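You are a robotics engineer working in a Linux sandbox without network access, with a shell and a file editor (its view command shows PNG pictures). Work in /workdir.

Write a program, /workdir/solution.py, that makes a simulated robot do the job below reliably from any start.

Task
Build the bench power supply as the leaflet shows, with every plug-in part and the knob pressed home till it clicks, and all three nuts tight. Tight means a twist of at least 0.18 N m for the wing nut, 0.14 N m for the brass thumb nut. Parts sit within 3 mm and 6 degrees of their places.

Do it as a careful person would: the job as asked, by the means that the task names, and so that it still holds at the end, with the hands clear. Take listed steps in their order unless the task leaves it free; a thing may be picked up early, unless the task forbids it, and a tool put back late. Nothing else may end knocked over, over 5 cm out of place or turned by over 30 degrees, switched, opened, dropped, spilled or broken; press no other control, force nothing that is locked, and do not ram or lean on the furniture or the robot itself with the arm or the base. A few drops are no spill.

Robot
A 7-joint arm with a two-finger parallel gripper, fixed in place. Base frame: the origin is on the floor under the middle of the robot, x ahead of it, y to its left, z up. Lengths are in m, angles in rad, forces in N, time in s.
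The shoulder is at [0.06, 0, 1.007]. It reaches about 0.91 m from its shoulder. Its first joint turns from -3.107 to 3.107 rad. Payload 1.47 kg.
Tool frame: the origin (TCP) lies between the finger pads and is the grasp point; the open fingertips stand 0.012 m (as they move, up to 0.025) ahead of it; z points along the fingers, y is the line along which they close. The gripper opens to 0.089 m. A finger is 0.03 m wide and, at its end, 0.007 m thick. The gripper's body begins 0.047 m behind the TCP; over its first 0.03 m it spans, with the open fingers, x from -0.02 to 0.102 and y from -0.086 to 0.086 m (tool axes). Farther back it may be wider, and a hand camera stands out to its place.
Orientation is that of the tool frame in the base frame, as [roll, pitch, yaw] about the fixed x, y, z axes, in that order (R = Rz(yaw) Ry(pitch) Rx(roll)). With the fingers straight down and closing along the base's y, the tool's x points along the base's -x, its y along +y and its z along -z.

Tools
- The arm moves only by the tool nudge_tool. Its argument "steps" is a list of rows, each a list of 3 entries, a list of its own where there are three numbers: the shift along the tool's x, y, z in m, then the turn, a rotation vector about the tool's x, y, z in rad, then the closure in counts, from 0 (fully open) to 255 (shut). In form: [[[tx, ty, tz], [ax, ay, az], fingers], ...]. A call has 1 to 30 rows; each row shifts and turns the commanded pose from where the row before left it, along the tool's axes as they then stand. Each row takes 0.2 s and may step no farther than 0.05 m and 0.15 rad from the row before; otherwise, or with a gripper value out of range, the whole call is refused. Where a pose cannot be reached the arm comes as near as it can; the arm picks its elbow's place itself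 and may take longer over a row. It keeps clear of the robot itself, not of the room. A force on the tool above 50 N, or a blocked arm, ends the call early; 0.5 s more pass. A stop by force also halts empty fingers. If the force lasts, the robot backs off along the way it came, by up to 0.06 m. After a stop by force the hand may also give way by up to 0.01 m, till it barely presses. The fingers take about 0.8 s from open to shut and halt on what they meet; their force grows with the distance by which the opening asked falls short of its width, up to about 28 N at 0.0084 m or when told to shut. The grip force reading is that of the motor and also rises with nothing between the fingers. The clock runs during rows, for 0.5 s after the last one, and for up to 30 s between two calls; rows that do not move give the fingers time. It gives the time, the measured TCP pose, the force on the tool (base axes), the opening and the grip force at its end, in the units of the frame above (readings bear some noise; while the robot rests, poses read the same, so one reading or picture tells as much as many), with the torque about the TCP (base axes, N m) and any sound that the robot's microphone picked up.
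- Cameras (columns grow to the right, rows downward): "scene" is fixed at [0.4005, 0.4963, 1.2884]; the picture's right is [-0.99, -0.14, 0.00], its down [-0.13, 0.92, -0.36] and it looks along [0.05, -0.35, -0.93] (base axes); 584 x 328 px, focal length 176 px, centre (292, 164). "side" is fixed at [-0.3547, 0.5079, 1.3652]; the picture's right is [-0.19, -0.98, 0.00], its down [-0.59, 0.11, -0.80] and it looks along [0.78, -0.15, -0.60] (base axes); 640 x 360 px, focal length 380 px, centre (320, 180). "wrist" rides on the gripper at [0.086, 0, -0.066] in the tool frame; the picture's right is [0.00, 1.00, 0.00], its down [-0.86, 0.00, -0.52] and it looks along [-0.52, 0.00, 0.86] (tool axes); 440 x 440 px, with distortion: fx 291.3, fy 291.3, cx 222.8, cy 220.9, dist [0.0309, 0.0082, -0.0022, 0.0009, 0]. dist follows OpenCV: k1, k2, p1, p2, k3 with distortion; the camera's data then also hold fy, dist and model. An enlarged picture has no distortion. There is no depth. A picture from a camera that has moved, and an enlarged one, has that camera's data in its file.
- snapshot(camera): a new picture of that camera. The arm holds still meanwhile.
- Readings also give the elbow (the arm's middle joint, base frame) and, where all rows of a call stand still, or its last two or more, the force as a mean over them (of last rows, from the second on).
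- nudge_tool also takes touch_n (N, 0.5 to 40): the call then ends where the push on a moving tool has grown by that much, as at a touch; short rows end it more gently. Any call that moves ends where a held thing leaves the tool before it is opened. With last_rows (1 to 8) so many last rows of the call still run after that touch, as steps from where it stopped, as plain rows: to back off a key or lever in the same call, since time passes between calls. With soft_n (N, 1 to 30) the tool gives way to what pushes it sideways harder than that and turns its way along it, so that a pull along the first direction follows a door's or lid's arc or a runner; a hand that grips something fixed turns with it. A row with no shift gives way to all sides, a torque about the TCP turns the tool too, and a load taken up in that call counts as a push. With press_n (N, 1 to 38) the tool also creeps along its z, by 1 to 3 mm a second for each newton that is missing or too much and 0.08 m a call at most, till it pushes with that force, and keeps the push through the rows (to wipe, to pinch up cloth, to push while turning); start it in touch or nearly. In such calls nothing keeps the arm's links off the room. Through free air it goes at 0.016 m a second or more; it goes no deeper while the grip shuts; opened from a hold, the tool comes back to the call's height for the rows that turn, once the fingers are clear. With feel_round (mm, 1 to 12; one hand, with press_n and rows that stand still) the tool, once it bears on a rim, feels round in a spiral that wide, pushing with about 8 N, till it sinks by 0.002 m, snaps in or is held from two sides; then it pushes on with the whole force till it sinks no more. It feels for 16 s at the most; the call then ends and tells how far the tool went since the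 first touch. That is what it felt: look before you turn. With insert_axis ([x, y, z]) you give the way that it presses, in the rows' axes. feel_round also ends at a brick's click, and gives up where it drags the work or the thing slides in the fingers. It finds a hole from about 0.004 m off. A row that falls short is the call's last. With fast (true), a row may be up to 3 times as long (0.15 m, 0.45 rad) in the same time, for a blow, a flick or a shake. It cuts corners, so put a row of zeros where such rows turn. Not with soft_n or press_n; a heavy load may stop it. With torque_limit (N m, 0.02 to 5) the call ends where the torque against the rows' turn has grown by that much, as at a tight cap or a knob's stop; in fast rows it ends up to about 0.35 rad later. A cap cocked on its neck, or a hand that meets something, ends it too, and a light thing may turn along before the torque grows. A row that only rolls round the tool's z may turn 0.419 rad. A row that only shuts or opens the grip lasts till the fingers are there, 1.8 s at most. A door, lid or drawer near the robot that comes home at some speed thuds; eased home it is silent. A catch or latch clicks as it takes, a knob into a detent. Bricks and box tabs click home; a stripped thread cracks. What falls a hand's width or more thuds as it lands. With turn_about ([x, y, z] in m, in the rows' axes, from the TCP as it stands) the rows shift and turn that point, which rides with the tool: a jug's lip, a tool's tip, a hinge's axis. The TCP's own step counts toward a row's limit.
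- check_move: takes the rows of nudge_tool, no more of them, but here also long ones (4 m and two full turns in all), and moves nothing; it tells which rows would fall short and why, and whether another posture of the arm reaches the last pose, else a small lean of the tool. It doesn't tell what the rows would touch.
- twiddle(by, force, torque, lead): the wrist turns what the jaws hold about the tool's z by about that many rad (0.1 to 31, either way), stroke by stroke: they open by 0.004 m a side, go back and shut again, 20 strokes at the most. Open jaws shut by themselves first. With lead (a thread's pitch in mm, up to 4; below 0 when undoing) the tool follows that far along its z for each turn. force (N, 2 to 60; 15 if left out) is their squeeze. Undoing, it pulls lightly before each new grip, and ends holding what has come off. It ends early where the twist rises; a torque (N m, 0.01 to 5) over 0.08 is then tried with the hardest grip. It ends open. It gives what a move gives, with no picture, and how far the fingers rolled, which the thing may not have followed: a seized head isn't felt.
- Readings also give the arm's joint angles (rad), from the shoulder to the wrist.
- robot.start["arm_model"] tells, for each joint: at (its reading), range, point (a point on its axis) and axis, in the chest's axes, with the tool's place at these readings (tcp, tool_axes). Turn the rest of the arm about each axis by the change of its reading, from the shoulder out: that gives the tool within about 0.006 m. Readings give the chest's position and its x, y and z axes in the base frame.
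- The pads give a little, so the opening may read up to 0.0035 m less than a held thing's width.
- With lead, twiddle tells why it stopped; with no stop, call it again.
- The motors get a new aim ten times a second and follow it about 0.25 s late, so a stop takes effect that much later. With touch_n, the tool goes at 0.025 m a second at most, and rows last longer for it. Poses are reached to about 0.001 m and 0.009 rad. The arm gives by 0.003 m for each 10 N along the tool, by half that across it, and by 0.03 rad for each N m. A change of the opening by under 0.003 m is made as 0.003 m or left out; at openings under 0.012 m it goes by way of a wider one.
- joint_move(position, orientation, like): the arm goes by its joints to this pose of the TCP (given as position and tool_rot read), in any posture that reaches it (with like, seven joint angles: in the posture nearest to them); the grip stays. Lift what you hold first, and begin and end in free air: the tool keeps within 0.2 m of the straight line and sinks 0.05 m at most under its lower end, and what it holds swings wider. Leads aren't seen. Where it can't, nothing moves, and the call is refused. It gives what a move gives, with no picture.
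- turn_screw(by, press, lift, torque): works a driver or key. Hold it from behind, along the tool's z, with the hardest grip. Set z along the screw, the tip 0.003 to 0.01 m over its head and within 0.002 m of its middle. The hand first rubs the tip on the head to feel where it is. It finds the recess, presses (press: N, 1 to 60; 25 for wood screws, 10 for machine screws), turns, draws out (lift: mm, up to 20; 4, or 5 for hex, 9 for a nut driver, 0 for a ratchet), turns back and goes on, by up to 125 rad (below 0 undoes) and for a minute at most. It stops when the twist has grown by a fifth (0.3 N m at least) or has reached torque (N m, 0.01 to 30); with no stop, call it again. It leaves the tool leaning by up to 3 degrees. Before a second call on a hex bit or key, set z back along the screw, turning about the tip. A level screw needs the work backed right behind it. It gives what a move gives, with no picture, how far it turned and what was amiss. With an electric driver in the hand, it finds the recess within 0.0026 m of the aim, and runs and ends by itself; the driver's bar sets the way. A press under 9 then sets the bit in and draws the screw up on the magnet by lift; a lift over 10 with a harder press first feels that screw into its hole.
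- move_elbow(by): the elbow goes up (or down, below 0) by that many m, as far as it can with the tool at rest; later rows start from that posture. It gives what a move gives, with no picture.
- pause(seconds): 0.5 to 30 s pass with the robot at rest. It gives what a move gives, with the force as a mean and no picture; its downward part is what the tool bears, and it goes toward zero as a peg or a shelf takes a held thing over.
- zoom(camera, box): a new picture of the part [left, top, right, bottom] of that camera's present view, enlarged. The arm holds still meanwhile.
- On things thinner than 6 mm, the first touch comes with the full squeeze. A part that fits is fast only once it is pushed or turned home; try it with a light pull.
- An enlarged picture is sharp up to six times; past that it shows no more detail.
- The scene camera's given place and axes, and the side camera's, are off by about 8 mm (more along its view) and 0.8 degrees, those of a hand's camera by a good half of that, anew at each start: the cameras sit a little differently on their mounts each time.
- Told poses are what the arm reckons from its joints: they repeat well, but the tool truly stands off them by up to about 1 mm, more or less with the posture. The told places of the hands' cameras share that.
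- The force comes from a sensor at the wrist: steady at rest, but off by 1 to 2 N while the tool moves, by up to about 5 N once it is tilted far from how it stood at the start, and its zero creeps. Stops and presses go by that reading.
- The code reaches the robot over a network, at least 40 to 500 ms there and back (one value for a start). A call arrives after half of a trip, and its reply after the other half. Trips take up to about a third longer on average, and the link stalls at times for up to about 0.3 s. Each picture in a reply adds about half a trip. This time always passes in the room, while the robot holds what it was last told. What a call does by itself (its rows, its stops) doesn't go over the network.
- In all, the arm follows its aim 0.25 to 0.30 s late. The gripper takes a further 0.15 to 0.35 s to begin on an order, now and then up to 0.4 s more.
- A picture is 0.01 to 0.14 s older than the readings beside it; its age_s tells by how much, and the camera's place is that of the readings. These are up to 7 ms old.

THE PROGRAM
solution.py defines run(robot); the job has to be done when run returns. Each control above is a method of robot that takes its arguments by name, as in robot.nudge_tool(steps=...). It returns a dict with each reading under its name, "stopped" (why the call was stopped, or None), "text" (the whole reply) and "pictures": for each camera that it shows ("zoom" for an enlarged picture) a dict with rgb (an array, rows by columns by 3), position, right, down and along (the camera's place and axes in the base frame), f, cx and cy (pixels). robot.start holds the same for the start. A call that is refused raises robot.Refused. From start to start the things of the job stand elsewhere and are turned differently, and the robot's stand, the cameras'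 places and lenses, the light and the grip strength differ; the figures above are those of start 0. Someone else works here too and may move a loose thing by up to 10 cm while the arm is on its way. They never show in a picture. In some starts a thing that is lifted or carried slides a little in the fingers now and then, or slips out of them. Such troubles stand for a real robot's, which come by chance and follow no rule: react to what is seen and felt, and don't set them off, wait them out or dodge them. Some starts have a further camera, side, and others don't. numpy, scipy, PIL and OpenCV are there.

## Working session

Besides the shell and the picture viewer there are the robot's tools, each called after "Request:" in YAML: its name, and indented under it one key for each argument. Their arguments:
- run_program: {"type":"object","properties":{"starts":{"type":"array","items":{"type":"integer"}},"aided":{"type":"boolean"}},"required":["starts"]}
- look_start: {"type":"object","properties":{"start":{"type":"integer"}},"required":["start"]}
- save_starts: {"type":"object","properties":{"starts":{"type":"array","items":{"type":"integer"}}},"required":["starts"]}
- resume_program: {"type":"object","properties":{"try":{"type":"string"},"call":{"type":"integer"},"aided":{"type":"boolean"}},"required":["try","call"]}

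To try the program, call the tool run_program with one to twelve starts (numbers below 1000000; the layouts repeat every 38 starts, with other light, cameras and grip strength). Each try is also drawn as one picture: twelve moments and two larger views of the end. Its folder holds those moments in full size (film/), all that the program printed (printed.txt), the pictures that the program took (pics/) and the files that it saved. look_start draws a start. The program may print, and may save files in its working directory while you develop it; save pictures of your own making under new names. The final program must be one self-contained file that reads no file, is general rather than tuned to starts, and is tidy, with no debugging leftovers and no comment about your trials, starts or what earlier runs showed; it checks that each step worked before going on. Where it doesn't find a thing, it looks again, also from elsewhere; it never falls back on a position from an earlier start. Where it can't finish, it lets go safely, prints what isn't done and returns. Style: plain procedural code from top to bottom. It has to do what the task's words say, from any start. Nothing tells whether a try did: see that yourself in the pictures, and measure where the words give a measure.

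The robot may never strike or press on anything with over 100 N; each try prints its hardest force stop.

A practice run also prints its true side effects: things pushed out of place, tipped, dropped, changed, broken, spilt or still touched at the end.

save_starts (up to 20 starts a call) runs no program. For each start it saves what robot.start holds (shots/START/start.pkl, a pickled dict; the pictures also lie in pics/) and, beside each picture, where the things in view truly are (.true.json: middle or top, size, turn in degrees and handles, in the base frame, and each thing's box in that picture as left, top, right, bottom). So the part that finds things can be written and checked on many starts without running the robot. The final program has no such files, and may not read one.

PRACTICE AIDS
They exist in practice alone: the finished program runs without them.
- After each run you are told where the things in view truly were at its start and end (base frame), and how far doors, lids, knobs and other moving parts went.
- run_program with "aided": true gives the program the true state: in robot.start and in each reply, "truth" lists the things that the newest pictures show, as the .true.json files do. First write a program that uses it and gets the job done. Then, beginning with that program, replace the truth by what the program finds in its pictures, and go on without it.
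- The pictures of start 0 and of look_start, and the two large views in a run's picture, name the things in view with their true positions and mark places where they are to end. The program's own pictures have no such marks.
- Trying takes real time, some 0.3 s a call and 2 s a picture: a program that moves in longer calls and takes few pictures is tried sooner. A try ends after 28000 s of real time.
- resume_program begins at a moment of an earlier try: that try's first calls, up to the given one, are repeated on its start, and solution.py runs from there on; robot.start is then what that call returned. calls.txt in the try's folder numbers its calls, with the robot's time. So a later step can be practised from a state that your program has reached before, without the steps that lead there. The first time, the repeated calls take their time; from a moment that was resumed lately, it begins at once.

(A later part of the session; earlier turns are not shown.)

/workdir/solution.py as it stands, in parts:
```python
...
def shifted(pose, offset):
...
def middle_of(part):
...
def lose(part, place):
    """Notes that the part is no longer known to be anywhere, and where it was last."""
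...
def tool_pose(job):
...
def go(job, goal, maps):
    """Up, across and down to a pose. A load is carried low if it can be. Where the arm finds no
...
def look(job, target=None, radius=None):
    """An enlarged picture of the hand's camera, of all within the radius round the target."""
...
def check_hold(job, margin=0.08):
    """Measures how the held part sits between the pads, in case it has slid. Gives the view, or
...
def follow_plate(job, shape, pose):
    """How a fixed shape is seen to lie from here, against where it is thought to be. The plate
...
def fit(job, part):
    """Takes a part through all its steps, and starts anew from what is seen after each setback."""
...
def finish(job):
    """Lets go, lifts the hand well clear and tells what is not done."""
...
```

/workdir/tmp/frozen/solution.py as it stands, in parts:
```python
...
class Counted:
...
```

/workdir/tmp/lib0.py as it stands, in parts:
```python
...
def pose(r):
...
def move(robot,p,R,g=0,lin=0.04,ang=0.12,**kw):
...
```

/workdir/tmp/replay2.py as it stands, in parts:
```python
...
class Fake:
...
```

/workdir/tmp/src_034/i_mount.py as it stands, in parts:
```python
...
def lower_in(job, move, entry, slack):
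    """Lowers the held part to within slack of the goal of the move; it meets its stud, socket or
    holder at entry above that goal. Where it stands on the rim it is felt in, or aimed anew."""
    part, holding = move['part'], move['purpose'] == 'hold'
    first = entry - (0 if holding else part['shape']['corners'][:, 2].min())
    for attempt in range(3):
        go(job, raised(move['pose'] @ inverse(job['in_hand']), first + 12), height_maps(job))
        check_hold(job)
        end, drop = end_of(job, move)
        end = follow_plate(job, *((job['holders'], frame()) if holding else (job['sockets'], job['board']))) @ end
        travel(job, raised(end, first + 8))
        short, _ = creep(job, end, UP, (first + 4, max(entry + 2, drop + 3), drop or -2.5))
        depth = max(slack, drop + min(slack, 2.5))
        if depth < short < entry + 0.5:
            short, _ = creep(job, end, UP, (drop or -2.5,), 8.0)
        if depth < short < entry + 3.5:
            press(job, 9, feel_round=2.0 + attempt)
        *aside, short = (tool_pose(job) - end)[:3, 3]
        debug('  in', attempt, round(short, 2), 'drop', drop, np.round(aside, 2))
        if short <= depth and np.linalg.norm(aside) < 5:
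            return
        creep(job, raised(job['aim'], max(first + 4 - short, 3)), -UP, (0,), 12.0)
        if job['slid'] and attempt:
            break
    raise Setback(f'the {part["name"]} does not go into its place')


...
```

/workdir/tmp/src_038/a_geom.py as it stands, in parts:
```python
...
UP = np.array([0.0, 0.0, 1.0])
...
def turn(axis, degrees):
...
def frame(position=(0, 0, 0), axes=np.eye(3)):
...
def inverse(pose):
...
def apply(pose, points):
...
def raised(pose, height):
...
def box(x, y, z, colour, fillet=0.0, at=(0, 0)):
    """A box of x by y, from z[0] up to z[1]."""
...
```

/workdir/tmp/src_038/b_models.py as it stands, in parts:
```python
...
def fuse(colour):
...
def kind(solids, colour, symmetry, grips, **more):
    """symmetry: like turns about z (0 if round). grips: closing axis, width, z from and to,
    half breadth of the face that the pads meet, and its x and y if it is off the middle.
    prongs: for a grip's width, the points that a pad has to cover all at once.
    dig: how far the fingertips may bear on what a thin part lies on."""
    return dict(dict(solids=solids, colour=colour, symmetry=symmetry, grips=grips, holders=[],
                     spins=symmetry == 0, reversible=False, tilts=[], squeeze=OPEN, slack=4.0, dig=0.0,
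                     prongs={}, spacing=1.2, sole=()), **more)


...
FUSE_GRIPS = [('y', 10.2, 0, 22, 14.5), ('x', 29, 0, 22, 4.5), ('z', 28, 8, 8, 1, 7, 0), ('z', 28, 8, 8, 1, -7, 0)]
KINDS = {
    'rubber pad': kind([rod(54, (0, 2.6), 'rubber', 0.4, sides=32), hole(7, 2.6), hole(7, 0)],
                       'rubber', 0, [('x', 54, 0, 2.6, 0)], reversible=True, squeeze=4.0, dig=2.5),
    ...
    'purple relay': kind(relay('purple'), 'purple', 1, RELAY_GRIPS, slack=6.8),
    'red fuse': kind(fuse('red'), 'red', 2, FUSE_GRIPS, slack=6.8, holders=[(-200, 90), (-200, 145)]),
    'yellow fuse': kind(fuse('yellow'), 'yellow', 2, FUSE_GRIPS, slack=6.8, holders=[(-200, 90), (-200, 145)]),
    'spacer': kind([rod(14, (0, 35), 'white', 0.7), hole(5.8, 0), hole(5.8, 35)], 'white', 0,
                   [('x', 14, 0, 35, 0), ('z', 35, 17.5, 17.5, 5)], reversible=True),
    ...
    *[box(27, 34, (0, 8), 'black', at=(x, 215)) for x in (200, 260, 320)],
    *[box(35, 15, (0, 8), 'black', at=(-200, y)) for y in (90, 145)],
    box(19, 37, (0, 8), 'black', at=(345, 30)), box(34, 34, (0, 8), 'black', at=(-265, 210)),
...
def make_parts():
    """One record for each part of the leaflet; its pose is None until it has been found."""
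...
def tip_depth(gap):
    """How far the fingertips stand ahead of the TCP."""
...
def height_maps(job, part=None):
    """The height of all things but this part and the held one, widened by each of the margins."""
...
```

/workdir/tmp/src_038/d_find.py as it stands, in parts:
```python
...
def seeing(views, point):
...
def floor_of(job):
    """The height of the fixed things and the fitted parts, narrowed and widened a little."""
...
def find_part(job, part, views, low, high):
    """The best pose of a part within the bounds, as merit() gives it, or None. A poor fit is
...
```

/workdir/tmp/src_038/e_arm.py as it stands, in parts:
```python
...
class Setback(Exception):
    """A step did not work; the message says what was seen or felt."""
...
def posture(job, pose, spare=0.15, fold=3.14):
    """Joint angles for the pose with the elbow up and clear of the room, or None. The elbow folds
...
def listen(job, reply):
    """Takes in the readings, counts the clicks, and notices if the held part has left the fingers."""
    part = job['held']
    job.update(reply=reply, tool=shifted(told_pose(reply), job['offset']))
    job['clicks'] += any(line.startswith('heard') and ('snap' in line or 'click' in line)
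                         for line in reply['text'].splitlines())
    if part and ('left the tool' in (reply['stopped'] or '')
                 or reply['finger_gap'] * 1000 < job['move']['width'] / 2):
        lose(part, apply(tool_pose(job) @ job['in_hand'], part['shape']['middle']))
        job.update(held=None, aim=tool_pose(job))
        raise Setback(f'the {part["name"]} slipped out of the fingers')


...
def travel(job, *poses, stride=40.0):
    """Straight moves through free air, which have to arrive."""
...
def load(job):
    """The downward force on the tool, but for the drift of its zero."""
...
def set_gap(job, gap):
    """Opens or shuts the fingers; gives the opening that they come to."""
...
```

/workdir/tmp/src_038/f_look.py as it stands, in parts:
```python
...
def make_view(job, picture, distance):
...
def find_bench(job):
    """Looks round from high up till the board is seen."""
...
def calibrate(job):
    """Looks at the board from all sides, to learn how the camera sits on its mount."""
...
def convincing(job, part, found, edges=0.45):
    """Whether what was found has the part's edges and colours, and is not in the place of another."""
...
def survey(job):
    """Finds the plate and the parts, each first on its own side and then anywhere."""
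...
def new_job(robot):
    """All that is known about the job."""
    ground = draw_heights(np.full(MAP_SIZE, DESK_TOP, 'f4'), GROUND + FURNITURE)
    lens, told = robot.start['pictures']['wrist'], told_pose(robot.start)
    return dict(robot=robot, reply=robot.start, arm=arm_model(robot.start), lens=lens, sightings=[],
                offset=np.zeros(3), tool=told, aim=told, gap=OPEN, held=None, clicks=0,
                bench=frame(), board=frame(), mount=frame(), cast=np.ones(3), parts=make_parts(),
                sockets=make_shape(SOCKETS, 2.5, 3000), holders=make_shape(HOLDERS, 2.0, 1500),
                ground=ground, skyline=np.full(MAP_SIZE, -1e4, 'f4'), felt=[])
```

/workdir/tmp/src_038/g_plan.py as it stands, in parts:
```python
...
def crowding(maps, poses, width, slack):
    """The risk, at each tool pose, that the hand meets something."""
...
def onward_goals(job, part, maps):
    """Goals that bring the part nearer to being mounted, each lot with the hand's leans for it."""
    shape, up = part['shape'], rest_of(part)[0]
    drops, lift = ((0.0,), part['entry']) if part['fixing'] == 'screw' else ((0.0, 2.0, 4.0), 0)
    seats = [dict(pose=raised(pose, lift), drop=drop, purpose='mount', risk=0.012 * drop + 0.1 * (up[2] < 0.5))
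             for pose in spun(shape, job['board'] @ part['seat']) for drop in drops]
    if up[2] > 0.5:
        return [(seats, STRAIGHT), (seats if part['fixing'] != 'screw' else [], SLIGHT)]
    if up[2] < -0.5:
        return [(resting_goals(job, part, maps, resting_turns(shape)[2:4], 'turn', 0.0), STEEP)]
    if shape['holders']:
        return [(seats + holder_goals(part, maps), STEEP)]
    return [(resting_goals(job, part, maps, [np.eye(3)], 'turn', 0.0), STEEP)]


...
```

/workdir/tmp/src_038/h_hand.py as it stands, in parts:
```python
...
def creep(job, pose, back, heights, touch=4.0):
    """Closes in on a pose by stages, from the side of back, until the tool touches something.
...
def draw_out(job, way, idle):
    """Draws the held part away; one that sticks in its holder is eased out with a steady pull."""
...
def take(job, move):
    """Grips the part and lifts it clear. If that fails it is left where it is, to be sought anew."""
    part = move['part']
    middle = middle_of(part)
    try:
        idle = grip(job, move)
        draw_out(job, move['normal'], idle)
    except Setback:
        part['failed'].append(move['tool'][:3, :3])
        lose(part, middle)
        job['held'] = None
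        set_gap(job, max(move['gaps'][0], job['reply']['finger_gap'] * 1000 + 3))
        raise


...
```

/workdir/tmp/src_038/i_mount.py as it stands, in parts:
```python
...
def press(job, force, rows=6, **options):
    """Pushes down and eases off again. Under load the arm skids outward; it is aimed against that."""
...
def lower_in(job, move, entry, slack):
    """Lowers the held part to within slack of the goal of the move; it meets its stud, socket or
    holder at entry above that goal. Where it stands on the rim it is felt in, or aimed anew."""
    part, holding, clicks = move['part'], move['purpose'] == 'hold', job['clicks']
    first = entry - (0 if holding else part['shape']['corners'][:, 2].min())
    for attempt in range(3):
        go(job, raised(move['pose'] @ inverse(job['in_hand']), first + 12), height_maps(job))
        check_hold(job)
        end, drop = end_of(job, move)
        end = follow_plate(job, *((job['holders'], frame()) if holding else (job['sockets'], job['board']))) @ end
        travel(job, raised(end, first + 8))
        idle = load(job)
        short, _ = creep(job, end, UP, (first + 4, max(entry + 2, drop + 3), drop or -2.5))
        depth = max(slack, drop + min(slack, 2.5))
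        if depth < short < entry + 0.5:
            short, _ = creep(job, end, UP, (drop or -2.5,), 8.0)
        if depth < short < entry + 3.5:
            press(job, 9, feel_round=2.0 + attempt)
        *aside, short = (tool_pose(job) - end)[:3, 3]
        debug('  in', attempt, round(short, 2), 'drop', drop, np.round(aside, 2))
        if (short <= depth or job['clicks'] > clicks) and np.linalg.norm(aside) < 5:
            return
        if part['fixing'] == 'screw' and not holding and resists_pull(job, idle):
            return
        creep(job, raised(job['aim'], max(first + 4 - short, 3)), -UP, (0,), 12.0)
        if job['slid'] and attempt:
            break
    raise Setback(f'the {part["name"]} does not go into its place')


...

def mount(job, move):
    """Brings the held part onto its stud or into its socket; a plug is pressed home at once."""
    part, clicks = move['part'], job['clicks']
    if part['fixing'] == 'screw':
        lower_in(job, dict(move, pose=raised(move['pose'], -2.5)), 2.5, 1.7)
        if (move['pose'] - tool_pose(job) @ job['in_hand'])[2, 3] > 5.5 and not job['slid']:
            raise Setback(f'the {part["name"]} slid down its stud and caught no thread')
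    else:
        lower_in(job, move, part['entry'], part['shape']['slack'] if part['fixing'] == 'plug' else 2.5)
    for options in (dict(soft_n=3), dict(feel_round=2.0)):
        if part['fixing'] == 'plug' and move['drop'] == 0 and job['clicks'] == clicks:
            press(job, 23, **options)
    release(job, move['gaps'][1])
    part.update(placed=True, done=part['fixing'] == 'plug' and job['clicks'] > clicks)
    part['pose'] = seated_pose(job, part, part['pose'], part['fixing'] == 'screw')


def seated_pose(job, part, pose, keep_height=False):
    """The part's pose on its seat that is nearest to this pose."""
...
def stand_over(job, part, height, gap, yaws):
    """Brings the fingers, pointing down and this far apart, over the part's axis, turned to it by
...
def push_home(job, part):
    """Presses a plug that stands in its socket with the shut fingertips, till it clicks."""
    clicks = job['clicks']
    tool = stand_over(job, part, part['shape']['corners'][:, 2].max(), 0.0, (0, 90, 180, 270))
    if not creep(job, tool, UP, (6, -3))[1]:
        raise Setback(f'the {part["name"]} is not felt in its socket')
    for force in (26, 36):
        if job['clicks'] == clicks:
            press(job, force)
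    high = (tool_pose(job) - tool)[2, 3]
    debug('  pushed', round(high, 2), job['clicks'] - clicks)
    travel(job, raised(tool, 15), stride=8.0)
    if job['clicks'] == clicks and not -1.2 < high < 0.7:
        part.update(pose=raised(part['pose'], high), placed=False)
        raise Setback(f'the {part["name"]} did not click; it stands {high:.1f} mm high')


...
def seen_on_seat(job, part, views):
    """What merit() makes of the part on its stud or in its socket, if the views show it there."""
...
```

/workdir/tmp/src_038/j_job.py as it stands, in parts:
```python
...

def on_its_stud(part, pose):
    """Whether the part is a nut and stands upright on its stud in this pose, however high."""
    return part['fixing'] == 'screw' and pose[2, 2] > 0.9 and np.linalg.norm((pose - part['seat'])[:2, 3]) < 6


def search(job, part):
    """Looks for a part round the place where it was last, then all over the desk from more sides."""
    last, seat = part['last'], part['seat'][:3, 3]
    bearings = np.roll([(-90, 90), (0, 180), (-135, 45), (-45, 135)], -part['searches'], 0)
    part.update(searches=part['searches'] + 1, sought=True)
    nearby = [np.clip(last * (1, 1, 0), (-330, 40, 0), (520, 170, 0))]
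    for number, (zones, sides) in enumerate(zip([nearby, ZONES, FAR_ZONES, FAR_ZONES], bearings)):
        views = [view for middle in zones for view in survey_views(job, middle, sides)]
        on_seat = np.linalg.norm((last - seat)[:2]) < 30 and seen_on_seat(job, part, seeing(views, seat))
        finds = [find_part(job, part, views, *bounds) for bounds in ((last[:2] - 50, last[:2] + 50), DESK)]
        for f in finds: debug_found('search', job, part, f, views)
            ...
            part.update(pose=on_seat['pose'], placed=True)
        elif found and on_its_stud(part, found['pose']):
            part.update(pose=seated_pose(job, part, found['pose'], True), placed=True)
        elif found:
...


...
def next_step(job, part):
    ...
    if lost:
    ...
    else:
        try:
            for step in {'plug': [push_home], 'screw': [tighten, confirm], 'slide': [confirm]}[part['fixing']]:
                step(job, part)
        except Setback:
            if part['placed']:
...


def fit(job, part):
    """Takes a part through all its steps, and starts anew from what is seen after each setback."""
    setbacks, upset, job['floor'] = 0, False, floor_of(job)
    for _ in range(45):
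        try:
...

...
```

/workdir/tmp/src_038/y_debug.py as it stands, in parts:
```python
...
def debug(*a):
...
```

```bash
cd /workdir; python - <<'EOF'
import glob,re,collections
C=collections.Counter(); ex=[]
for f in sorted(glob.glob('runs/0[123]*/log.txt')):
    L=open(f).read().split('\n'); last=None
    for i,l in enumerate(L):
        m=re.match(r'\s*\d+\s+move (.*) (mount|hold|shift|turn|drag) ([\d.]+) (\S+) (\S+) w (\S+) drop (\S+)',l)
        if m: last=m.groups()
        if re.match(r'\s*\d+\s+grip ',l) and last:
            name,pur,risk,a,b,w,drop=last
            if name.split()[-1] in('fuse','block','card','relay','rectifier','capacitor','knob') and pur in('mount','hold'):
                j=i+1
                while j<len(L) and not re.match(r'\s*\d+\s+move ',L[j]): j+=1
                seg=L[i:j]
                bad=[s for s in seg if 'SETBACK' in s]
                pushed=[s for s in seg if 'pushed' in s]
                key=(name.split()[-1],pur,'lean' if b!='0' else 'straight',drop,'BAD' if bad else 'ok')
                C[key]+=1
                if pushed or (bad and pur=='hold'): ex.append((f[5:-8],name,pur,a,b,w,drop,[s.strip()[:70] for s in seg if '  in ' in s or 'pushed' in s or 'SETBACK' in s]))
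for k in sorted(C): print(k,C[k])
for e in ex: print(e)
EOF
```

```text
('block', 'hold', 'lean', '0.0', 'BAD') 1
('block', 'hold', 'lean', '0.0', 'ok') 56
('block', 'hold', 'lean', '2.0', 'ok') 10
('block', 'mount', 'lean', '0.0', 'ok') 2
('block', 'mount', 'lean', '2.0', 'ok') 5
('block', 'mount', 'lean', '4.0', 'ok') 2
('block', 'mount', 'straight', '0.0', 'ok') 66
('capacitor', 'mount', 'straight', '0.0', 'BAD') 8
('capacitor', 'mount', 'straight', '0.0', 'ok') 149
('card', 'mount', 'lean', '0.0', 'BAD') 2
('card', 'mount', 'lean', '0.0', 'ok') 10
('card', 'mount', 'straight', '0.0', 'BAD') 6
('card', 'mount', 'straight', '0.0', 'ok') 75
('fuse', 'hold', 'lean', '0.0', 'BAD') 6
('fuse', 'hold', 'lean', '0.0', 'ok') 161
('fuse', 'hold', 'lean', '2.0', 'ok') 7
('fuse', 'mount', 'lean', '2.0', 'ok') 2
('fuse', 'mount', 'lean', '4.0', 'ok') 2
('fuse', 'mount', 'straight', '0.0', 'BAD') 8
('fuse', 'mount', 'straight', '0.0', 'ok') 164
('knob', 'mount', 'lean', '0.0', 'ok') 1
('knob', 'mount', 'straight', '0.0', 'BAD') 14
('knob', 'mount', 'straight', '0.0', 'ok') 75
('rectifier', 'mount', 'straight', '0.0', 'BAD') 1
('rectifier', 'mount', 'straight', '0.0', 'ok') 75
('relay', 'mount', 'lean', '0.0', 'ok') 3
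('relay', 'mount', 'straight', '0.0', 'BAD') 22
('relay', 'mount', 'straight', '0.0', 'ok') 256
('relay', 'mount', 'straight', '2.0', 'BAD') 2
('025_start11', 'red fuse', 'mount', '1', '0', '10.2', '0.0', ['876   in 0 3.23 drop 0.0 [-0.34 -1.18]', '890   pushed -2.99 0'])
('025_start2', 'white relay', 'mount', '0', '0', '28', '0.0', ['664   in 0 6.19 drop 0.0 [ 0.61 -0.07]', '677   in 1 5.95 drop 0.0 [ 0.18 -0.93]', '690   in 2 3.88 drop 0.0 [ 1.09 -2.05]', '702   pushed -0.42 1'])
('026_start1', 'yellow fuse', 'hold', '39h', '45l', '29', '0.0', ['341 SETBACK yellow fuse the fingers closed to 0 mm instead of 29 mm'])
('028_start7', 'yellow fuse', 'hold', '51h', '37l', '29', '0.0', ['799 SETBACK yellow fuse the pose is out of reach'])
('028_start7', 'yellow fuse', 'hold', '51h', '37l', '29', '0.0', ['819 SETBACK yellow fuse the pose is out of reach'])
('028_start7', 'yellow fuse', 'hold', '51h', '37l', '29', '0.0', ['839 SETBACK yellow fuse the pose is out of reach'])
('028_start7', 'yellow fuse', 'hold', '51h', '37l', '29', '0.0', ['859 SETBACK yellow fuse the pose is out of reach'])
('028_start7', 'yellow fuse', 'hold', '51h', '37l', '29', '0.0', ['879 SETBACK yellow fuse the pose is out of reach'])
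('029_start3', 'yellow fuse', 'mount', '58h', '30l', '29', '2.0', ['880   in 0 5.51 drop 2.0 [-0.35  0.29]', '890   pushed 0.14 1'])
('029_start3', 'red fuse', 'mount', '55h', '30l', '29', '4.0', ['937   in 0 3.4 drop 4.0 [-0.75  0.31]', '947   pushed 0.14 1'])
('029_start7', 'purple relay', 'mount', '0', '0', '28', '0.0', ['671   in 0 8.0 drop 0.0 [-1.12 -0.49]', '684   in 1 4.95 drop 0.0 [-0.7  -2.39]', '698   pushed -1.17 1'])
('029_start9', 'terminal block', 'hold', '60h', '30l', '31', '0.0', ['1072 SETBACK terminal block DROPPED on purpose'])
('030_start22', 'terminal block', 'mount', '60h', '29l', '31', '4.0', ['492   in 0 3.68 drop 4.0 [-0.26  0.11]', '502   pushed -1.06 1'])
('030_start26', 'terminal block', 'mount', '60h', '30l', '31', '2.0', ['452   in 0 1.56 drop 2.0 [-0.21  0.16]', '462   pushed 0.2 1'])
('030_start29', 'terminal block', 'mount', '60h', '30l', '31', '2.0', ['547   in 0 2.28 drop 2.0 [0.55 0.41]', '557   pushed 0.75 1'])
('031_start32', 'terminal block', 'mount', '60h', '29l', '31', '2.0', ['586   in 0 0.54 drop 2.0 [-1.37  0.77]', '596   pushed 0.37 1'])
('033_start60', 'terminal block', 'mount', '52h', '37l', '31', '2.0', ['504   in 0 2.09 drop 2.0 [0.18 0.22]', '514   pushed 0.93 1'])
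('033_start64', 'terminal block', 'mount', '60h', '29l', '31', '4.0', ['456   in 0 3.49 drop 4.0 [-0.07  0.26]', '466   pushed -0.08 1'])
('033_start70', 'terminal block', 'mount', '52h', '38l', '31', '2.0', ['614   in 0 1.4 drop 2.0 [ 0.13 -0.08]', '624   pushed 0.79 1'])
('034_start41', 'yellow fuse', 'mount', '57h', '30l', '29', '2.0', ['779   in 0 6.05 drop 2.0 [-0.09 -0.06]', '789   pushed 0.54 1'])
('034_start41', 'red fuse', 'mount', '59h', '30l', '29', '4.0', ['833   in 0 5.63 drop 4.0 [-0.1   0.66]', '843   pushed 1.05 1'])
```

Request:
save_starts:
  starts: [79]

```text
shots/79: start.pkl, pics/000_scene.true.json, pics/000_wrist.true.json, pics/000_side.true.json
```

```bash
cd /workdir; cat src/z_exp.py; cat build.sh; sed -n 1,22p src/y_debug.py
```

```text
PLAIN_LOOK = look


def look(job, *a):
    before = tool_pose(job)
    view = PLAIN_LOOK(job, *a)
    debug('   LOOK camera-told', (tool_pose(job) - before)[:3, 3], 'turn', np.degrees(rotation_vector(inverse(job['tool'] @ LENS) @ view['told'])), 'aim', (job['aim'] - tool_pose(job))[:3, 3], 'tool', tool_pose(job)[:3, 3])
    return view


def run(robot):
    robot = Counted(robot)
    job = debug_load(robot, STATE)
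    listen(job, robot.nudge_tool(steps=still(job, 2)))
    part = job['parts'][17]
    look(job)
    job['aim'] = tool_pose(job)
    try:
        move = choose_move(job, part)
        take(job, move)
        move = dict(move, pose=raised(move['pose'], -2.5))
        for attempt in range(3):
            go(job, raised(move['pose'] @ inverse(job['in_hand']), 2.5 + 12), height_maps(job))
            check_hold(job)
            end, drop = end_of(job, move)
            end = follow_plate(job, job['sockets'], job['board']) @ end
            travel(job, raised(end, 10.5))
            debug_rep(job, 'hover')
            short, _ = creep(job, end, UP, (6.5, 4.5, -2.5))
            debug_rep(job, 'touch %.2f' % short)
            if attempt == 1:
                short, _ = creep(job, end, UP, (-2.5,), 8.0)
                press(job, 9, feel_round=2.0)
            low = job['aim']
            for k in range(5):
                travel(job, raised(job['aim'], 1.0))
                debug_rep(job, 'up %d' % (k + 1))
            look(job, apply(tool_pose(job) @ job['in_hand'], part['shape']['middle']), 30)
            if job['reply']['ft_force'][2] < -2.0:
                travel(job, low, stride=1.5)
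                debug_rep(job, 'back')
                release(job, 26.8)
                break
        debug_save(job, 'end')
    except Exception:
        import traceback
        debug('CRASH', traceback.format_exc())
#!/bin/bash
# build.sh MAIN [CHECKPOINT.pkl] : concatenates the sources, with src/MAIN.py as the last piece
cd /workdir; cat src/[a-x]_*.py src/y_debug.py > solution.py
if [ -n "$2" ]; then python -c "
import zlib,base64,sys,re
print('STATE =',repr(base64.b64encode(zlib.compress(open('$2','rb').read())).decode())); print('CALLS[0] =',int('$2'[-8:-4]))" >> solution.py; fi
cat src/$1.py >> solution.py


import pickle, time, zlib, base64
LOGF, SHOTS, CALLS = [], [], [0]
np.set_printoptions(suppress=True, precision=2, linewidth=200)
def debug(*a):
    if not LOGF: LOGF.append(open('log.txt', 'w'))
    print('%4d' % CALLS[0], *a, file=LOGF[0], flush=True)
def slim(v):
    return {k: x for k, x in v.items() if k in ('rgb', 'f', 'told', 'camera', 'centre', 'screens', 'range')}
class Counted:
    def __init__(self, robot): self.r = robot; self.start = robot.start; self.Refused = robot.Refused
    def __getattr__(self, name):
        def call(**k):
            CALLS[0] += 1
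            r = getattr(self.r, name)(**k)
            with open('calls_full.txt', 'a') as f: print(CALLS[0], name, {a: (b if a != 'steps' else len(b)) for a, b in k.items()}, '\n   ', ' | '.join(r['text'].split('\n')), file=f)
            return r
        return call
def debug_lean(t):
    return '%d%s' % (degrees_between(t[:3, 2], -UP), 'h' if t[2, 0] > 0.05 else 'l' if t[2, 0] < -0.05 else '')
def debug_move(m):
```

```bash
cd /workdir; cat > tmp/rep79.py <<'EOF'
import sys,pickle,numpy as np
sys.path.insert(0,'/workdir/tmp')
import replay2 as R
S=R.S
import os
r=R.Fake('038_start79',79)
if not os.path.exists('/workdir/tmp/job79.pkl'):
    job=S.new_job(r); S.find_bench(job); S.calibrate(job); S.survey(job); print(r.i)
    job['robot']=None; pickle.dump(job,open('/workdir/tmp/job79.pkl','wb'))
job=pickle.load(open('/workdir/tmp/job79.pkl','rb')); job['robot']=r
for p in job['parts'][:12]: p.update(pose=job['board']@p['seat'],placed=True,done=True)
part=job['parts'][12]; print(part['name']); job['floor']=S.floor_of(job)
seat=part['seat'][:3,3]
nums=[int(os.path.basename(f).split('_')[0]) for f in r.fs]
def view(n,gap):
    pic=r.pic(nums.index(n)); axes=np.array([pic['right'],pic['down'],pic['along']]).T
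    job['tool']=S.frame(np.array(pic['position'])*1000,axes)@S.inverse(S.LENS); job['reply']=dict(job['reply'],finger_gap=gap/1000)
    return S.make_view(job,pic,float(np.linalg.norm(S.apply(S.inverse(job['bench']),np.array(pic['position'])*1000)-seat)))
def show(tag,f):
    if not f: print(tag,None); return
    print(tag,'pos',f['pose'][:3,3]-seat,'z',f['pose'][:3,2],'x',f['pose'][:3,0],'edges %.2f colour %.2f total %.1f'%(f['edges'],f['colour'],f['total']),'conv',S.convincing(job,part,f,0.58))
for name,ns in (('close1',[836,838]),('close2',[867,869]),('close3',[873,875]),('close4',[897,899])):
    part['pose']=S.raised(job['board']@part['seat'],5)
    vs=[view(n,17) for n in ns]; show(name,S.find_part(job,part,vs,seat[:2]-35,seat[:2]+35))
for name,(a,b) in (('s1',(841,849)),('s2',(886,894)),('s3',(902,910)),('s4',(912,940))):
    part['pose']=None
    vs=[view(n,17) for n in nums if a<=n<=b]
    show(name+' seat',S.seen_on_seat(job,part,S.seeing(vs,seat)))
    show(name+' find',S.find_part(job,part,vs,seat[:2]-50,seat[:2]+50))
EOF
time python tmp/rep79.py
```

```text
32
yellow fuse
close1 pos [12.88 -5.21 22.46] z [-0.72  0.7   0.  ] x [ 0. -0.  1.] edges 0.43 colour 0.59 total 30.6 conv False
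close2 pos [-4.55 -0.16 13.53] z [0.   0.51 0.86] x [ 1. -0.  0.] edges 0.63 colour 0.67 total 51.6 conv True
close3 pos [-3.48  2.25 13.5 ] z [0.01 0.56 0.83] x [ 1.   -0.   -0.01] edges 0.60 colour 0.61 total 40.7 conv True
close4 pos [-4.44  0.04 13.52] z [0.01 0.56 0.83] x [ 1.   -0.   -0.01] edges 0.55 colour 0.61 total 40.0 conv False
s1 seat pos [-0.15  0.84 -1.9 ] z [-0. -0.  1.] x [ 1. -0.  0.] edges 0.51 colour 0.62 total 23.5 conv False
s1 find pos [ 0.24 -2.06 11.31] z [-0.01  0.79  0.61] x [-1.    0.   -0.01] edges 0.49 colour 0.60 total 35.9 conv False
s2 seat pos [0.36 1.53 4.77] z [-0.  0.  1.] x [1. 0. 0.] edges 0.56 colour 0.46 total 25.3 conv False
s2 find pos [-0.5   6.79  7.4 ] z [0.02 0.06 1.  ] x [-1.    0.01  0.02] edges 0.66 colour 0.86 total 45.8 conv True
s3 seat None
s3 find pos [ 0.84 -3.03 12.68] z [-0.    0.71  0.7 ] x [ 1. -0.  0.] edges 0.47 colour 0.64 total 34.5 conv False
s4 seat pos [0.25 1.   5.51] z [-0.  0.  1.] x [ 1.   -0.01  0.  ] edges 0.55 colour 0.72 total 34.4 conv False
s4 find pos [ 0.6  16.31 16.91] z [-0.01 -0.99 -0.14] x [ 1.   -0.02  0.06] edges 0.51 colour 0.55 total 38.1 conv False
real	1m44.154s
user	1m50.787s
sys	0m0.739s
```

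```bash
cd /workdir && python - <<'EOF'
def sub(path, old, new):
    s=open(path).read(); assert s.count(old)==1,(path,old,s.count(old)); open(path,'w').write(s.replace(old,new))

# the click as a flag
sub('src/e_arm.py','''    """Takes in the readings, counts the clicks, and notices if the held part has left the fingers."""''',
 '''    """Takes in the readings, notes a click, and notices if the held part has left the fingers."""''')
sub('src/e_arm.py','''    job['clicks'] += any(line.startswith('heard') and ('snap' in line or 'click' in line)
                         for line in reply['text'].splitlines())''','''    job['clicked'] |= any(line.startswith('heard') and ('snap' in line or 'click' in line)
                          for line in reply['text'].splitlines())''')
sub('src/f_look.py','held=None, clicks=0,','held=None, clicked=False,')
sub('src/h_hand.py','''        draw_out(job, move['normal'], idle)
''','''        draw_out(job, move['normal'], idle)
        job['clicked'] = False
''')
sub('src/j_job.py','''    setbacks, upset, job['floor'] = 0, False, floor_of(job)
''','''    job.update(floor=floor_of(job), clicked=False)
    setbacks, upset = 0, False
''')
p='src/i_mount.py'
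sub(p,'''    part, holding, clicks = move['part'], move['purpose'] == 'hold', job['clicks']
''','''    part, holding = move['part'], move['purpose'] == 'hold'
''')
sub(p,'''(short <= depth or job['clicks'] > clicks)''','''(short <= depth or job['clicked'])''')
sub(p,'''def mount(job, move):
    """Brings the held part onto its stud or into its socket; a plug is pressed home at once."""
    part, clicks = move['part'], job['clicks']
''','''def press_till_click(job):
    """Presses the plug that is between the fingers, straight at first and then feeling round."""
    for options in (dict(soft_n=3), dict(feel_round=2.0)):
        if not job['clicked']:
            press(job, 23, **options)


def mount(job, move):
    """Brings the held part onto its stud or into its socket; a plug is pressed home at once."""
    part = move['part']
''')
sub(p,'''    for options in (dict(soft_n=3), dict(feel_round=2.0)):
        if part['fixing'] == 'plug' and move['drop'] == 0 and job['clicks'] == clicks:
            press(job, 23, **options)
''','''    if part['fixing'] == 'plug' and move['drop'] == 0:
        press_till_click(job)
''')
sub(p,'''and job['clicks'] > clicks)
    part['pose'] = seated''','''and job['clicked'])
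    part['pose'] = seated''')
sub(p,'''    clicks = job['clicks']
    tool = stand_over''','''    tool = stand_over''')
sub(p,'''        if job['clicks'] == clicks:
            press(job, force)''','''        if not job['clicked']:
            press(job, force)''')
sub(p,'''round(high, 2), job['clicks'] - clicks)''','''round(high, 2), int(job['clicked']))''')
sub(p,'''    if job['clicks'] == clicks and not -1.2 < high < 0.7:
        part.update(pose=raised(part['pose'], high), placed=False)
        raise Setback(f'the {part["name"]} did not click; it stands {high:.1f} mm high')
''','''    if not job['clicked']:
        part.update(pose=raised(part['pose'], high), placed=False)
        raise Setback(f'the {part["name"]} did not click')


def pinch_home(job, part):
    """Shuts the fingers on a slim plug in its socket, which rights it if it leans, and presses it
    till it clicks."""
    width, part['pose'] = part['shape']['grips'][0][1], seated_pose(job, part, part['pose'])
    tool = stand_over(job, part, 16, width + 26, (0, 180))
    if creep(job, tool, UP, (4, 0), 3.0)[0] > 3:
        raise Setback(f'a finger met something at the {part["name"]}')
    gap = set_gap(job, 0.0)
    debug('  pinched', gap, job['reply']['ft_force'])
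    if not width / 2 < gap < width + 5:
        raise Setback(f'the fingers closed to {gap:.0f} mm on the {part["name"]}')
    press_till_click(job)
    set_gap(job, width + 7)
    travel(job, raised(tool, 20), stride=8.0)
    if not job['clicked']:
        part.update(pose=raised(part['pose'], 6), placed=False)
        raise Setback(f'the {part["name"]} did not click')
''')

# slim plugs
p='src/b_models.py'
sub(p,'''    dig: how far the fingertips may bear on what a thin part lies on."""''','''    dig: how far the fingertips may bear on what a thin part lies on.
    slim: whether a plug can tip over in its socket till it has been pressed home."""''')
sub(p,'''prongs={}, spacing=1.2, sole=()), **more)''','''prongs={}, spacing=1.2, sole=(), slim=False), **more)''')
sub(p,'''    'red fuse': kind(fuse('red'), 'red', 2, FUSE_GRIPS, slack=6.8, holders=[(-200, 90), (-200, 145)]),
    'yellow fuse': kind(fuse('yellow'), 'yellow', 2, FUSE_GRIPS, slack=6.8, holders=[(-200, 90), (-200, 145)]),
''','''    'red fuse': kind(fuse('red'), 'red', 2, FUSE_GRIPS, slack=6.8, slim=True, holders=FUSE_HOLDERS),
    'yellow fuse': kind(fuse('yellow'), 'yellow', 2, FUSE_GRIPS, slack=6.8, slim=True, holders=FUSE_HOLDERS),
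''')
sub(p,'''KINDS = {
''','''FUSE_HOLDERS = [(-200, 90), (-200, 145)]
KINDS = {
''')
sub(p,'''    *[box(35, 15, (0, 8), 'black', at=(-200, y)) for y in (90, 145)],''','''    *[box(35, 15, (0, 8), 'black', at=place) for place in FUSE_HOLDERS],''')
p='src/g_plan.py'
sub(p,'''    seats = [dict(pose=raised(pose, lift), drop=drop, purpose='mount', risk=0.012 * drop + 0.1 * (up[2] < 0.5))
''','''    aslant = (0.25 if shape['slim'] else 0.1) * (up[2] < 0.5)
    seats = [dict(pose=raised(pose, lift), drop=drop, purpose='mount', risk=0.012 * drop + aslant)
''')
p='src/j_job.py'
sub(p,'''def on_its_stud(part, pose):
    """Whether the part is a nut and stands upright on its stud in this pose, however high."""
    return part['fixing'] == 'screw' and pose[2, 2] > 0.9 and np.linalg.norm((pose - part['seat'])[:2, 3]) < 6
''','''def at_its_seat(part, pose):
    """Whether a nut in this pose is on its stud, however high, or a slim plug in its socket,
    however it leans."""
    aside = np.linalg.norm((apply(pose, part['shape']['middle']) - part['seat'][:3, 3])[:2])
    if part['shape']['slim']:
        return aside < 9 and pose[2, 2] > 0.5 and abs(pose[0, 0]) > 0.9
    return part['fixing'] == 'screw' and aside < 6 and pose[2, 2] > 0.9
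''')
sub(p,'on_its_stud(part, found','at_its_seat(part, found')
sub(p,'''        try:
            for step in {'plug': [push_home], 'screw': [tighten, confirm], 'slide': [confirm]}[part['fixing']]:
''','''        steps = dict(plug=[pinch_home if part['shape']['slim'] else push_home], screw=[tighten, confirm],
                     slide=[confirm])
        try:
            for step in steps[part['fixing']]:
''')
EOF
grep -n "clicks" src/[a-y]_*.py; python final.py tmp/final_new.py; cat src/z_dev.py | head -60; sed -n 31,69p src/y_debug.py
cat > tmp/crowd.py <<'EOF'
import sys,pickle,numpy as np
sys.path.insert(0,'/workdir/tmp'); import final_new as S
job=pickle.load(open('/workdir/tmp/job79.pkl','rb')); job['parts']=S.make_parts()
for n in (12,13):
  for wing in (0,45,90,135):
    for p in job['parts'][:n+1]: p.update(pose=job['board']@p['seat'],placed=True,done=True)
    job['parts'][3]['pose']=job['parts'][3]['pose']@S.frame(axes=S.turn(S.UP,wing))
    part=job['parts'][n]; maps=S.height_maps(job,part)
    for gap,h in ((36.2,16),(17.2,10)):
        tools=np.array([part['pose']@S.frame(S.UP*(h+S.tip_depth(gap)),S.turn(S.UP,y)@S.DOWN) for y in (0,180)])
        print(part['name'],wing,gap,S.crowding(maps,tools,gap,1.0),[S.posture(job,t) is not None for t in tools])
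EOF
python tmp/crowd.py
```

```text
src/i_mount.py:141:    """Presses a plug that stands in its socket with the shut fingertips, till it clicks."""
src/i_mount.py:158:    till it clicks."""
src/y_debug.py:64:    job['held'] = None if s['held'] is None else job['parts'][s['held']]; job['floor'] = floor_of(job); job.setdefault('tool', told_pose(job['reply'])); job.setdefault('felt', []); job.setdefault('clicks', 0)
2408 lines; longest 119 ; over 120: 0


PLAIN_NUDGE, DROPS = nudge, []


def nudge(job, rows, **options):
    part = job['held']
    number = part and [p is part for p in job['parts']].index(True)
    if part and number in DROPS and not options and sum(np.hypot(*(job['aim'][:2, :3] @ r[0])) > 0.008 for r in rows) >= 4:
        DROPS.remove(number)
        k = int(RNG.integers(0, min(4, len(rows) - 3)))
        job.update(held=None, gap=job['move']['width'] + 10)
        PLAIN_NUDGE(job, rows[:k] + [[r[0], r[1], counts(job['gap'])] for r in rows[k:k + 3]] + still(job, 2))
        lose(part, apply(tool_pose(job) @ job['in_hand'], part['shape']['middle']))
        raise Setback('DROPPED on purpose')
    return PLAIN_NUDGE(job, rows, **options)


def run(robot):
    import traceback
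    global RNG
    key = round(robot.start['position'][0], 4)
    DROPS.extend(PLAN.get(KEYS.get(key), []))
    RNG = np.random.default_rng(int(key * 1e4) + SEED)
    wanted = ONLY.get(KEYS.get(key), range(20))
    robot = Counted(robot)
    job = debug_load(robot, STATE) if STATE else new_job(robot)
    try:
        if not STATE:
            find_bench(job)
            calibrate(job)
            survey(job)
            debug_save(job, 'survey')
        skipped = 0
        for number, part in enumerate(job['parts']):
            if not part['done'] and number in wanted and skipped < 2 and time.time() - T0 < LIMIT:
                try:
                    fit(job, part)
                except Setback as setback:
                    print(f'Skipped: {setback}')
                    skipped += 1
                    let_go(job)
    except Setback as setback:
        print(f'Stopped: {setback}')
    except Exception:
        debug('CRASH', traceback.format_exc()); print('CRASH')
    finish(job)
    debug_save(job, 'end')
KEYS = {x: s for s, x in enumerate([0.4469, 0.4215, 0.398, 0.4737, 0.3571, 0.4226, 0.462, 0.3823, 0.4499, 0.4099, 0.2615, 0.1357, 0.4543, 0.3587, 0.1107, 0.3723, 0.3886, 0.2368, 0.3694, 0.3785])}
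PATIENCE, LIMIT, SEED, ONLY = 8, 5200, 0, {}
PLAN = {}
    k = size / 2 / h; M = np.array([[k, 0, size / 2 - k * c[0]], [0, k, size / 2 - k * c[1]]])
    im = cv2.warpAffine(np.ascontiguousarray(view['rgb'][..., ::-1]), M, (size, size), flags=cv2.INTER_CUBIC)
    pts = outline(shape, pose, view, [*screens, *view['screens']])[1]
    for p in project(view, apply(pose, pts))[0] * k + M[:, 2]:
        cv2.circle(im, tuple(np.round(p).astype(int).tolist()), 0, (255, 0, 255) if shape.get('colour') not in ('purple', 'red', 'rubber') else (0, 255, 0), -1)
    t = '%d %s' % (CALLS[0], tag); cv2.putText(im, t, (2, 11), 0, 0.4, (0, 0, 0), 2); cv2.putText(im, t, (2, 11), 0, 0.4, (0, 255, 255), 1)
    SHOTS.append(1); cv2.imwrite('s%03d_%s.jpg' % (len(SHOTS), tag.split()[0].split('*')[0]), im, [1, 92])
def debug_found(tag, job, part, found, views, before=None, axes=None):
    if found is None: return debug(' ', tag, part['name'], 'NONE')
    pose = found['pose']; before = part['pose'] if before is None else before; m = apply(pose, part['shape']['middle'])
    A = np.eye(3) if axes is None else axes[:3, :3]
    change = '' if before is None else ((m - apply(before, part['shape']['middle'])) @ A, np.degrees(rotation_vector(pose[:3, :3] @ before[:3, :3].T)) @ A)
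    debug(' ', tag, part['name'], 'c%.2f e%.2f' % (found['colour'], found['edges']), '' if found['flat'] else 'LEAN', m, 'up', pose[2, :3], *change, 'GLIMPSED' * bool(found.get('glimpsed')))
    vs = sorted(seeing(views, m), key=lambda v: -v['f'] / v['range'] if tag != 'survey' else np.abs(project(v, m)[0] - 220).max())
    if vs: debug_shot('%s %.2f %.2f' % (tag, found['colour'], found['edges']), vs[0], part['shape'], pose, whole=False)
    if tag not in ('survey', 'review') and (found['edges'] < 0.7 or KEEP): pickle.dump(dict(views=[slim(v) for v in views], state=debug_state(job), index=[p is part for p in job['parts']].index(True), found=found, before=before, tool=tool_pose(job)), open('v%04d_%s.pkl' % (CALLS[0], tag.split('*')[0]), 'wb'))
def debug_state(job):
    s = {k: v for k, v in job.items() if k not in ('robot', 'move', 'parts', 'held', 'sockets', 'holders', 'ground', 'skyline', 'floor', 'lens', 'reply', 'likeness')}
    s['likeness_edges'] = job['likeness']['edges'] if job['held'] else None
    s['lens'] = dict({k: v for k, v in job['lens'].items() if k in ('f', 'cx', 'cy')}, rgb=np.zeros((440, 1), 'u1'))
    s['reply'] = {k: v for k, v in job['reply'].items() if k != 'pictures'}
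    s['parts'] = [{k: p[k] for k in p if k not in ('shape', 'seat', 'entry', 'fixing')} for p in job['parts']]
    s['held'] = next((i for i, p in enumerate(job['parts']) if p is job['held']), None)
    s['move'] = job.get('move') and dict(job['move'], part=None)
    return s
T0 = time.time()
def debug_save(job, tag=''):
    debug('CHECKPOINT', tag, 'clock %.0f cpu %.0f real %.0f mem %d' % (job['reply']['clock'], time.process_time(), time.time() - T0, __import__('resource').getrusage(0).ru_maxrss // 1024)); pickle.dump(debug_state(job), open('c%04d.pkl' % CALLS[0], 'wb'))
def debug_load(robot, s):
    if isinstance(s, str): s = pickle.loads(zlib.decompress(base64.b64decode(s)))
    ground = draw_heights(np.full(MAP_SIZE, DESK_TOP, 'f4'), GROUND + FURNITURE)
    job = dict(s, robot=robot, parts=make_parts(), sockets=make_shape(SOCKETS, 2.5, 3000), holders=make_shape(HOLDERS, 2.0, 1500), ground=ground, skyline=widen(ground, 45))
    for p, q in zip(job['parts'], s['parts']): p.update(q)
    job['held'] = None if s['held'] is None else job['parts'][s['held']]; job['floor'] = floor_of(job); job.setdefault('tool', told_pose(job['reply'])); job.setdefault('felt', []); job.setdefault('clicks', 0)
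    if job.get('move'): job['move']['part'] = job['held']
    if job['held']: job['likeness'] = dict(job['held']['shape'], edges=s['likeness_edges']) if 'likeness_edges' in s else job['held']['shape']
    return job
STATE = None
KEEP = False
yellow fuse 0 36.2 [0.00193045 0.00193045] [True, True]
yellow fuse 0 17.2 [0.00704126 0.00704126] [True, True]
yellow fuse 45 36.2 [0.00193045 0.00193045] [True, True]
yellow fuse 45 17.2 [0.00704126 0.00704126] [True, True]
yellow fuse 90 36.2 [0.00193045 0.00193045] [True, True]
yellow fuse 90 17.2 [0.00704126 0.00704126] [True, True]
yellow fuse 135 36.2 [0.00193045 0.00193045] [True, True]
yellow fuse 135 17.2 [0.00704126 0.00704126] [True, True]
red fuse 0 36.2 [0.00193045 0.00193045] [True, True]
red fuse 0 17.2 [0.00703937 0.00703937] [True, True]
red fuse 45 36.2 [0.00193045 0.00193045] [True, True]
red fuse 45 17.2 [0.00703937 0.00703937] [True, True]
red fuse 90 36.2 [0.00193045 0.00193045] [True, True]
red fuse 90 17.2 [0.00703937 0.00703937] [True, True]
red fuse 135 36.2 [0.00193045 0.00193045] [True, True]
red fuse 135 17.2 [0.00703937 0.00703937] [True, True]
```

```bash
cd /workdir && cat > src/z_exp.py <<'EOF'


PLAIN_MOUNT, LEANED = mount, []


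def mount(job, move):
    part = move['part']
    if part['name'] in LEANED or move['tool'][2, 2] > -0.97 or move['width'] > 12:
        return PLAIN_MOUNT(job, move)
    LEANED.append(part['name'])
    side = (1 if part['name'] == 'yellow fuse' else -1) * FLIP
    pose = frame(move['pose'][:3, 3] + (0, -2.5 * side, 0), turn((1, 0, 0), -20 * side) @ move['pose'][:3, :3]) @ frame(UP * 6)
    go(job, raised(pose @ inverse(job['in_hand']), 22), height_maps(job))
    check_hold(job)
    end = follow_plate(job, job['sockets'], job['board']) @ pose @ inverse(job['in_hand'])
    debug('LEAN short', creep(job, end, UP, (12, 5, -1), 2.5))
    part['pose'], job['held'] = tool_pose(job) @ job['in_hand'], None
    set_gap(job, 28)
    travel(job, shifted(job['aim'], -30 * job['aim'][:3, 2]), stride=8.0)
    look(job, part['seat'][:3, 3] + UP * 12, 35)
    part.update(placed=True, pose=seated_pose(job, part, part['pose']))
    if part['name'] == 'red fuse':
        lose(part, middle_of(part))
        raise Setback('LEANED on purpose')


def run(robot):
    import traceback
    global FLIP
    FLIP = 1 if int(robot.start['position'][0] * 1e4) % 2 else -1
    robot = Counted(robot)
    job = new_job(robot)
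    try:
        find_bench(job)
        calibrate(job)
        survey(job)
        for part in job['parts'][12:14]:
            fit(job, part)
    except Setback as setback:
        print(f'Stopped: {setback}')
    except Exception:
        debug('CRASH', traceback.format_exc()); print('CRASH')
    finish(job)


PATIENCE = 5
EOF
./build.sh z_exp; python -c "import ast;ast.parse(open('solution.py').read())"
```

```text
(no output)
```

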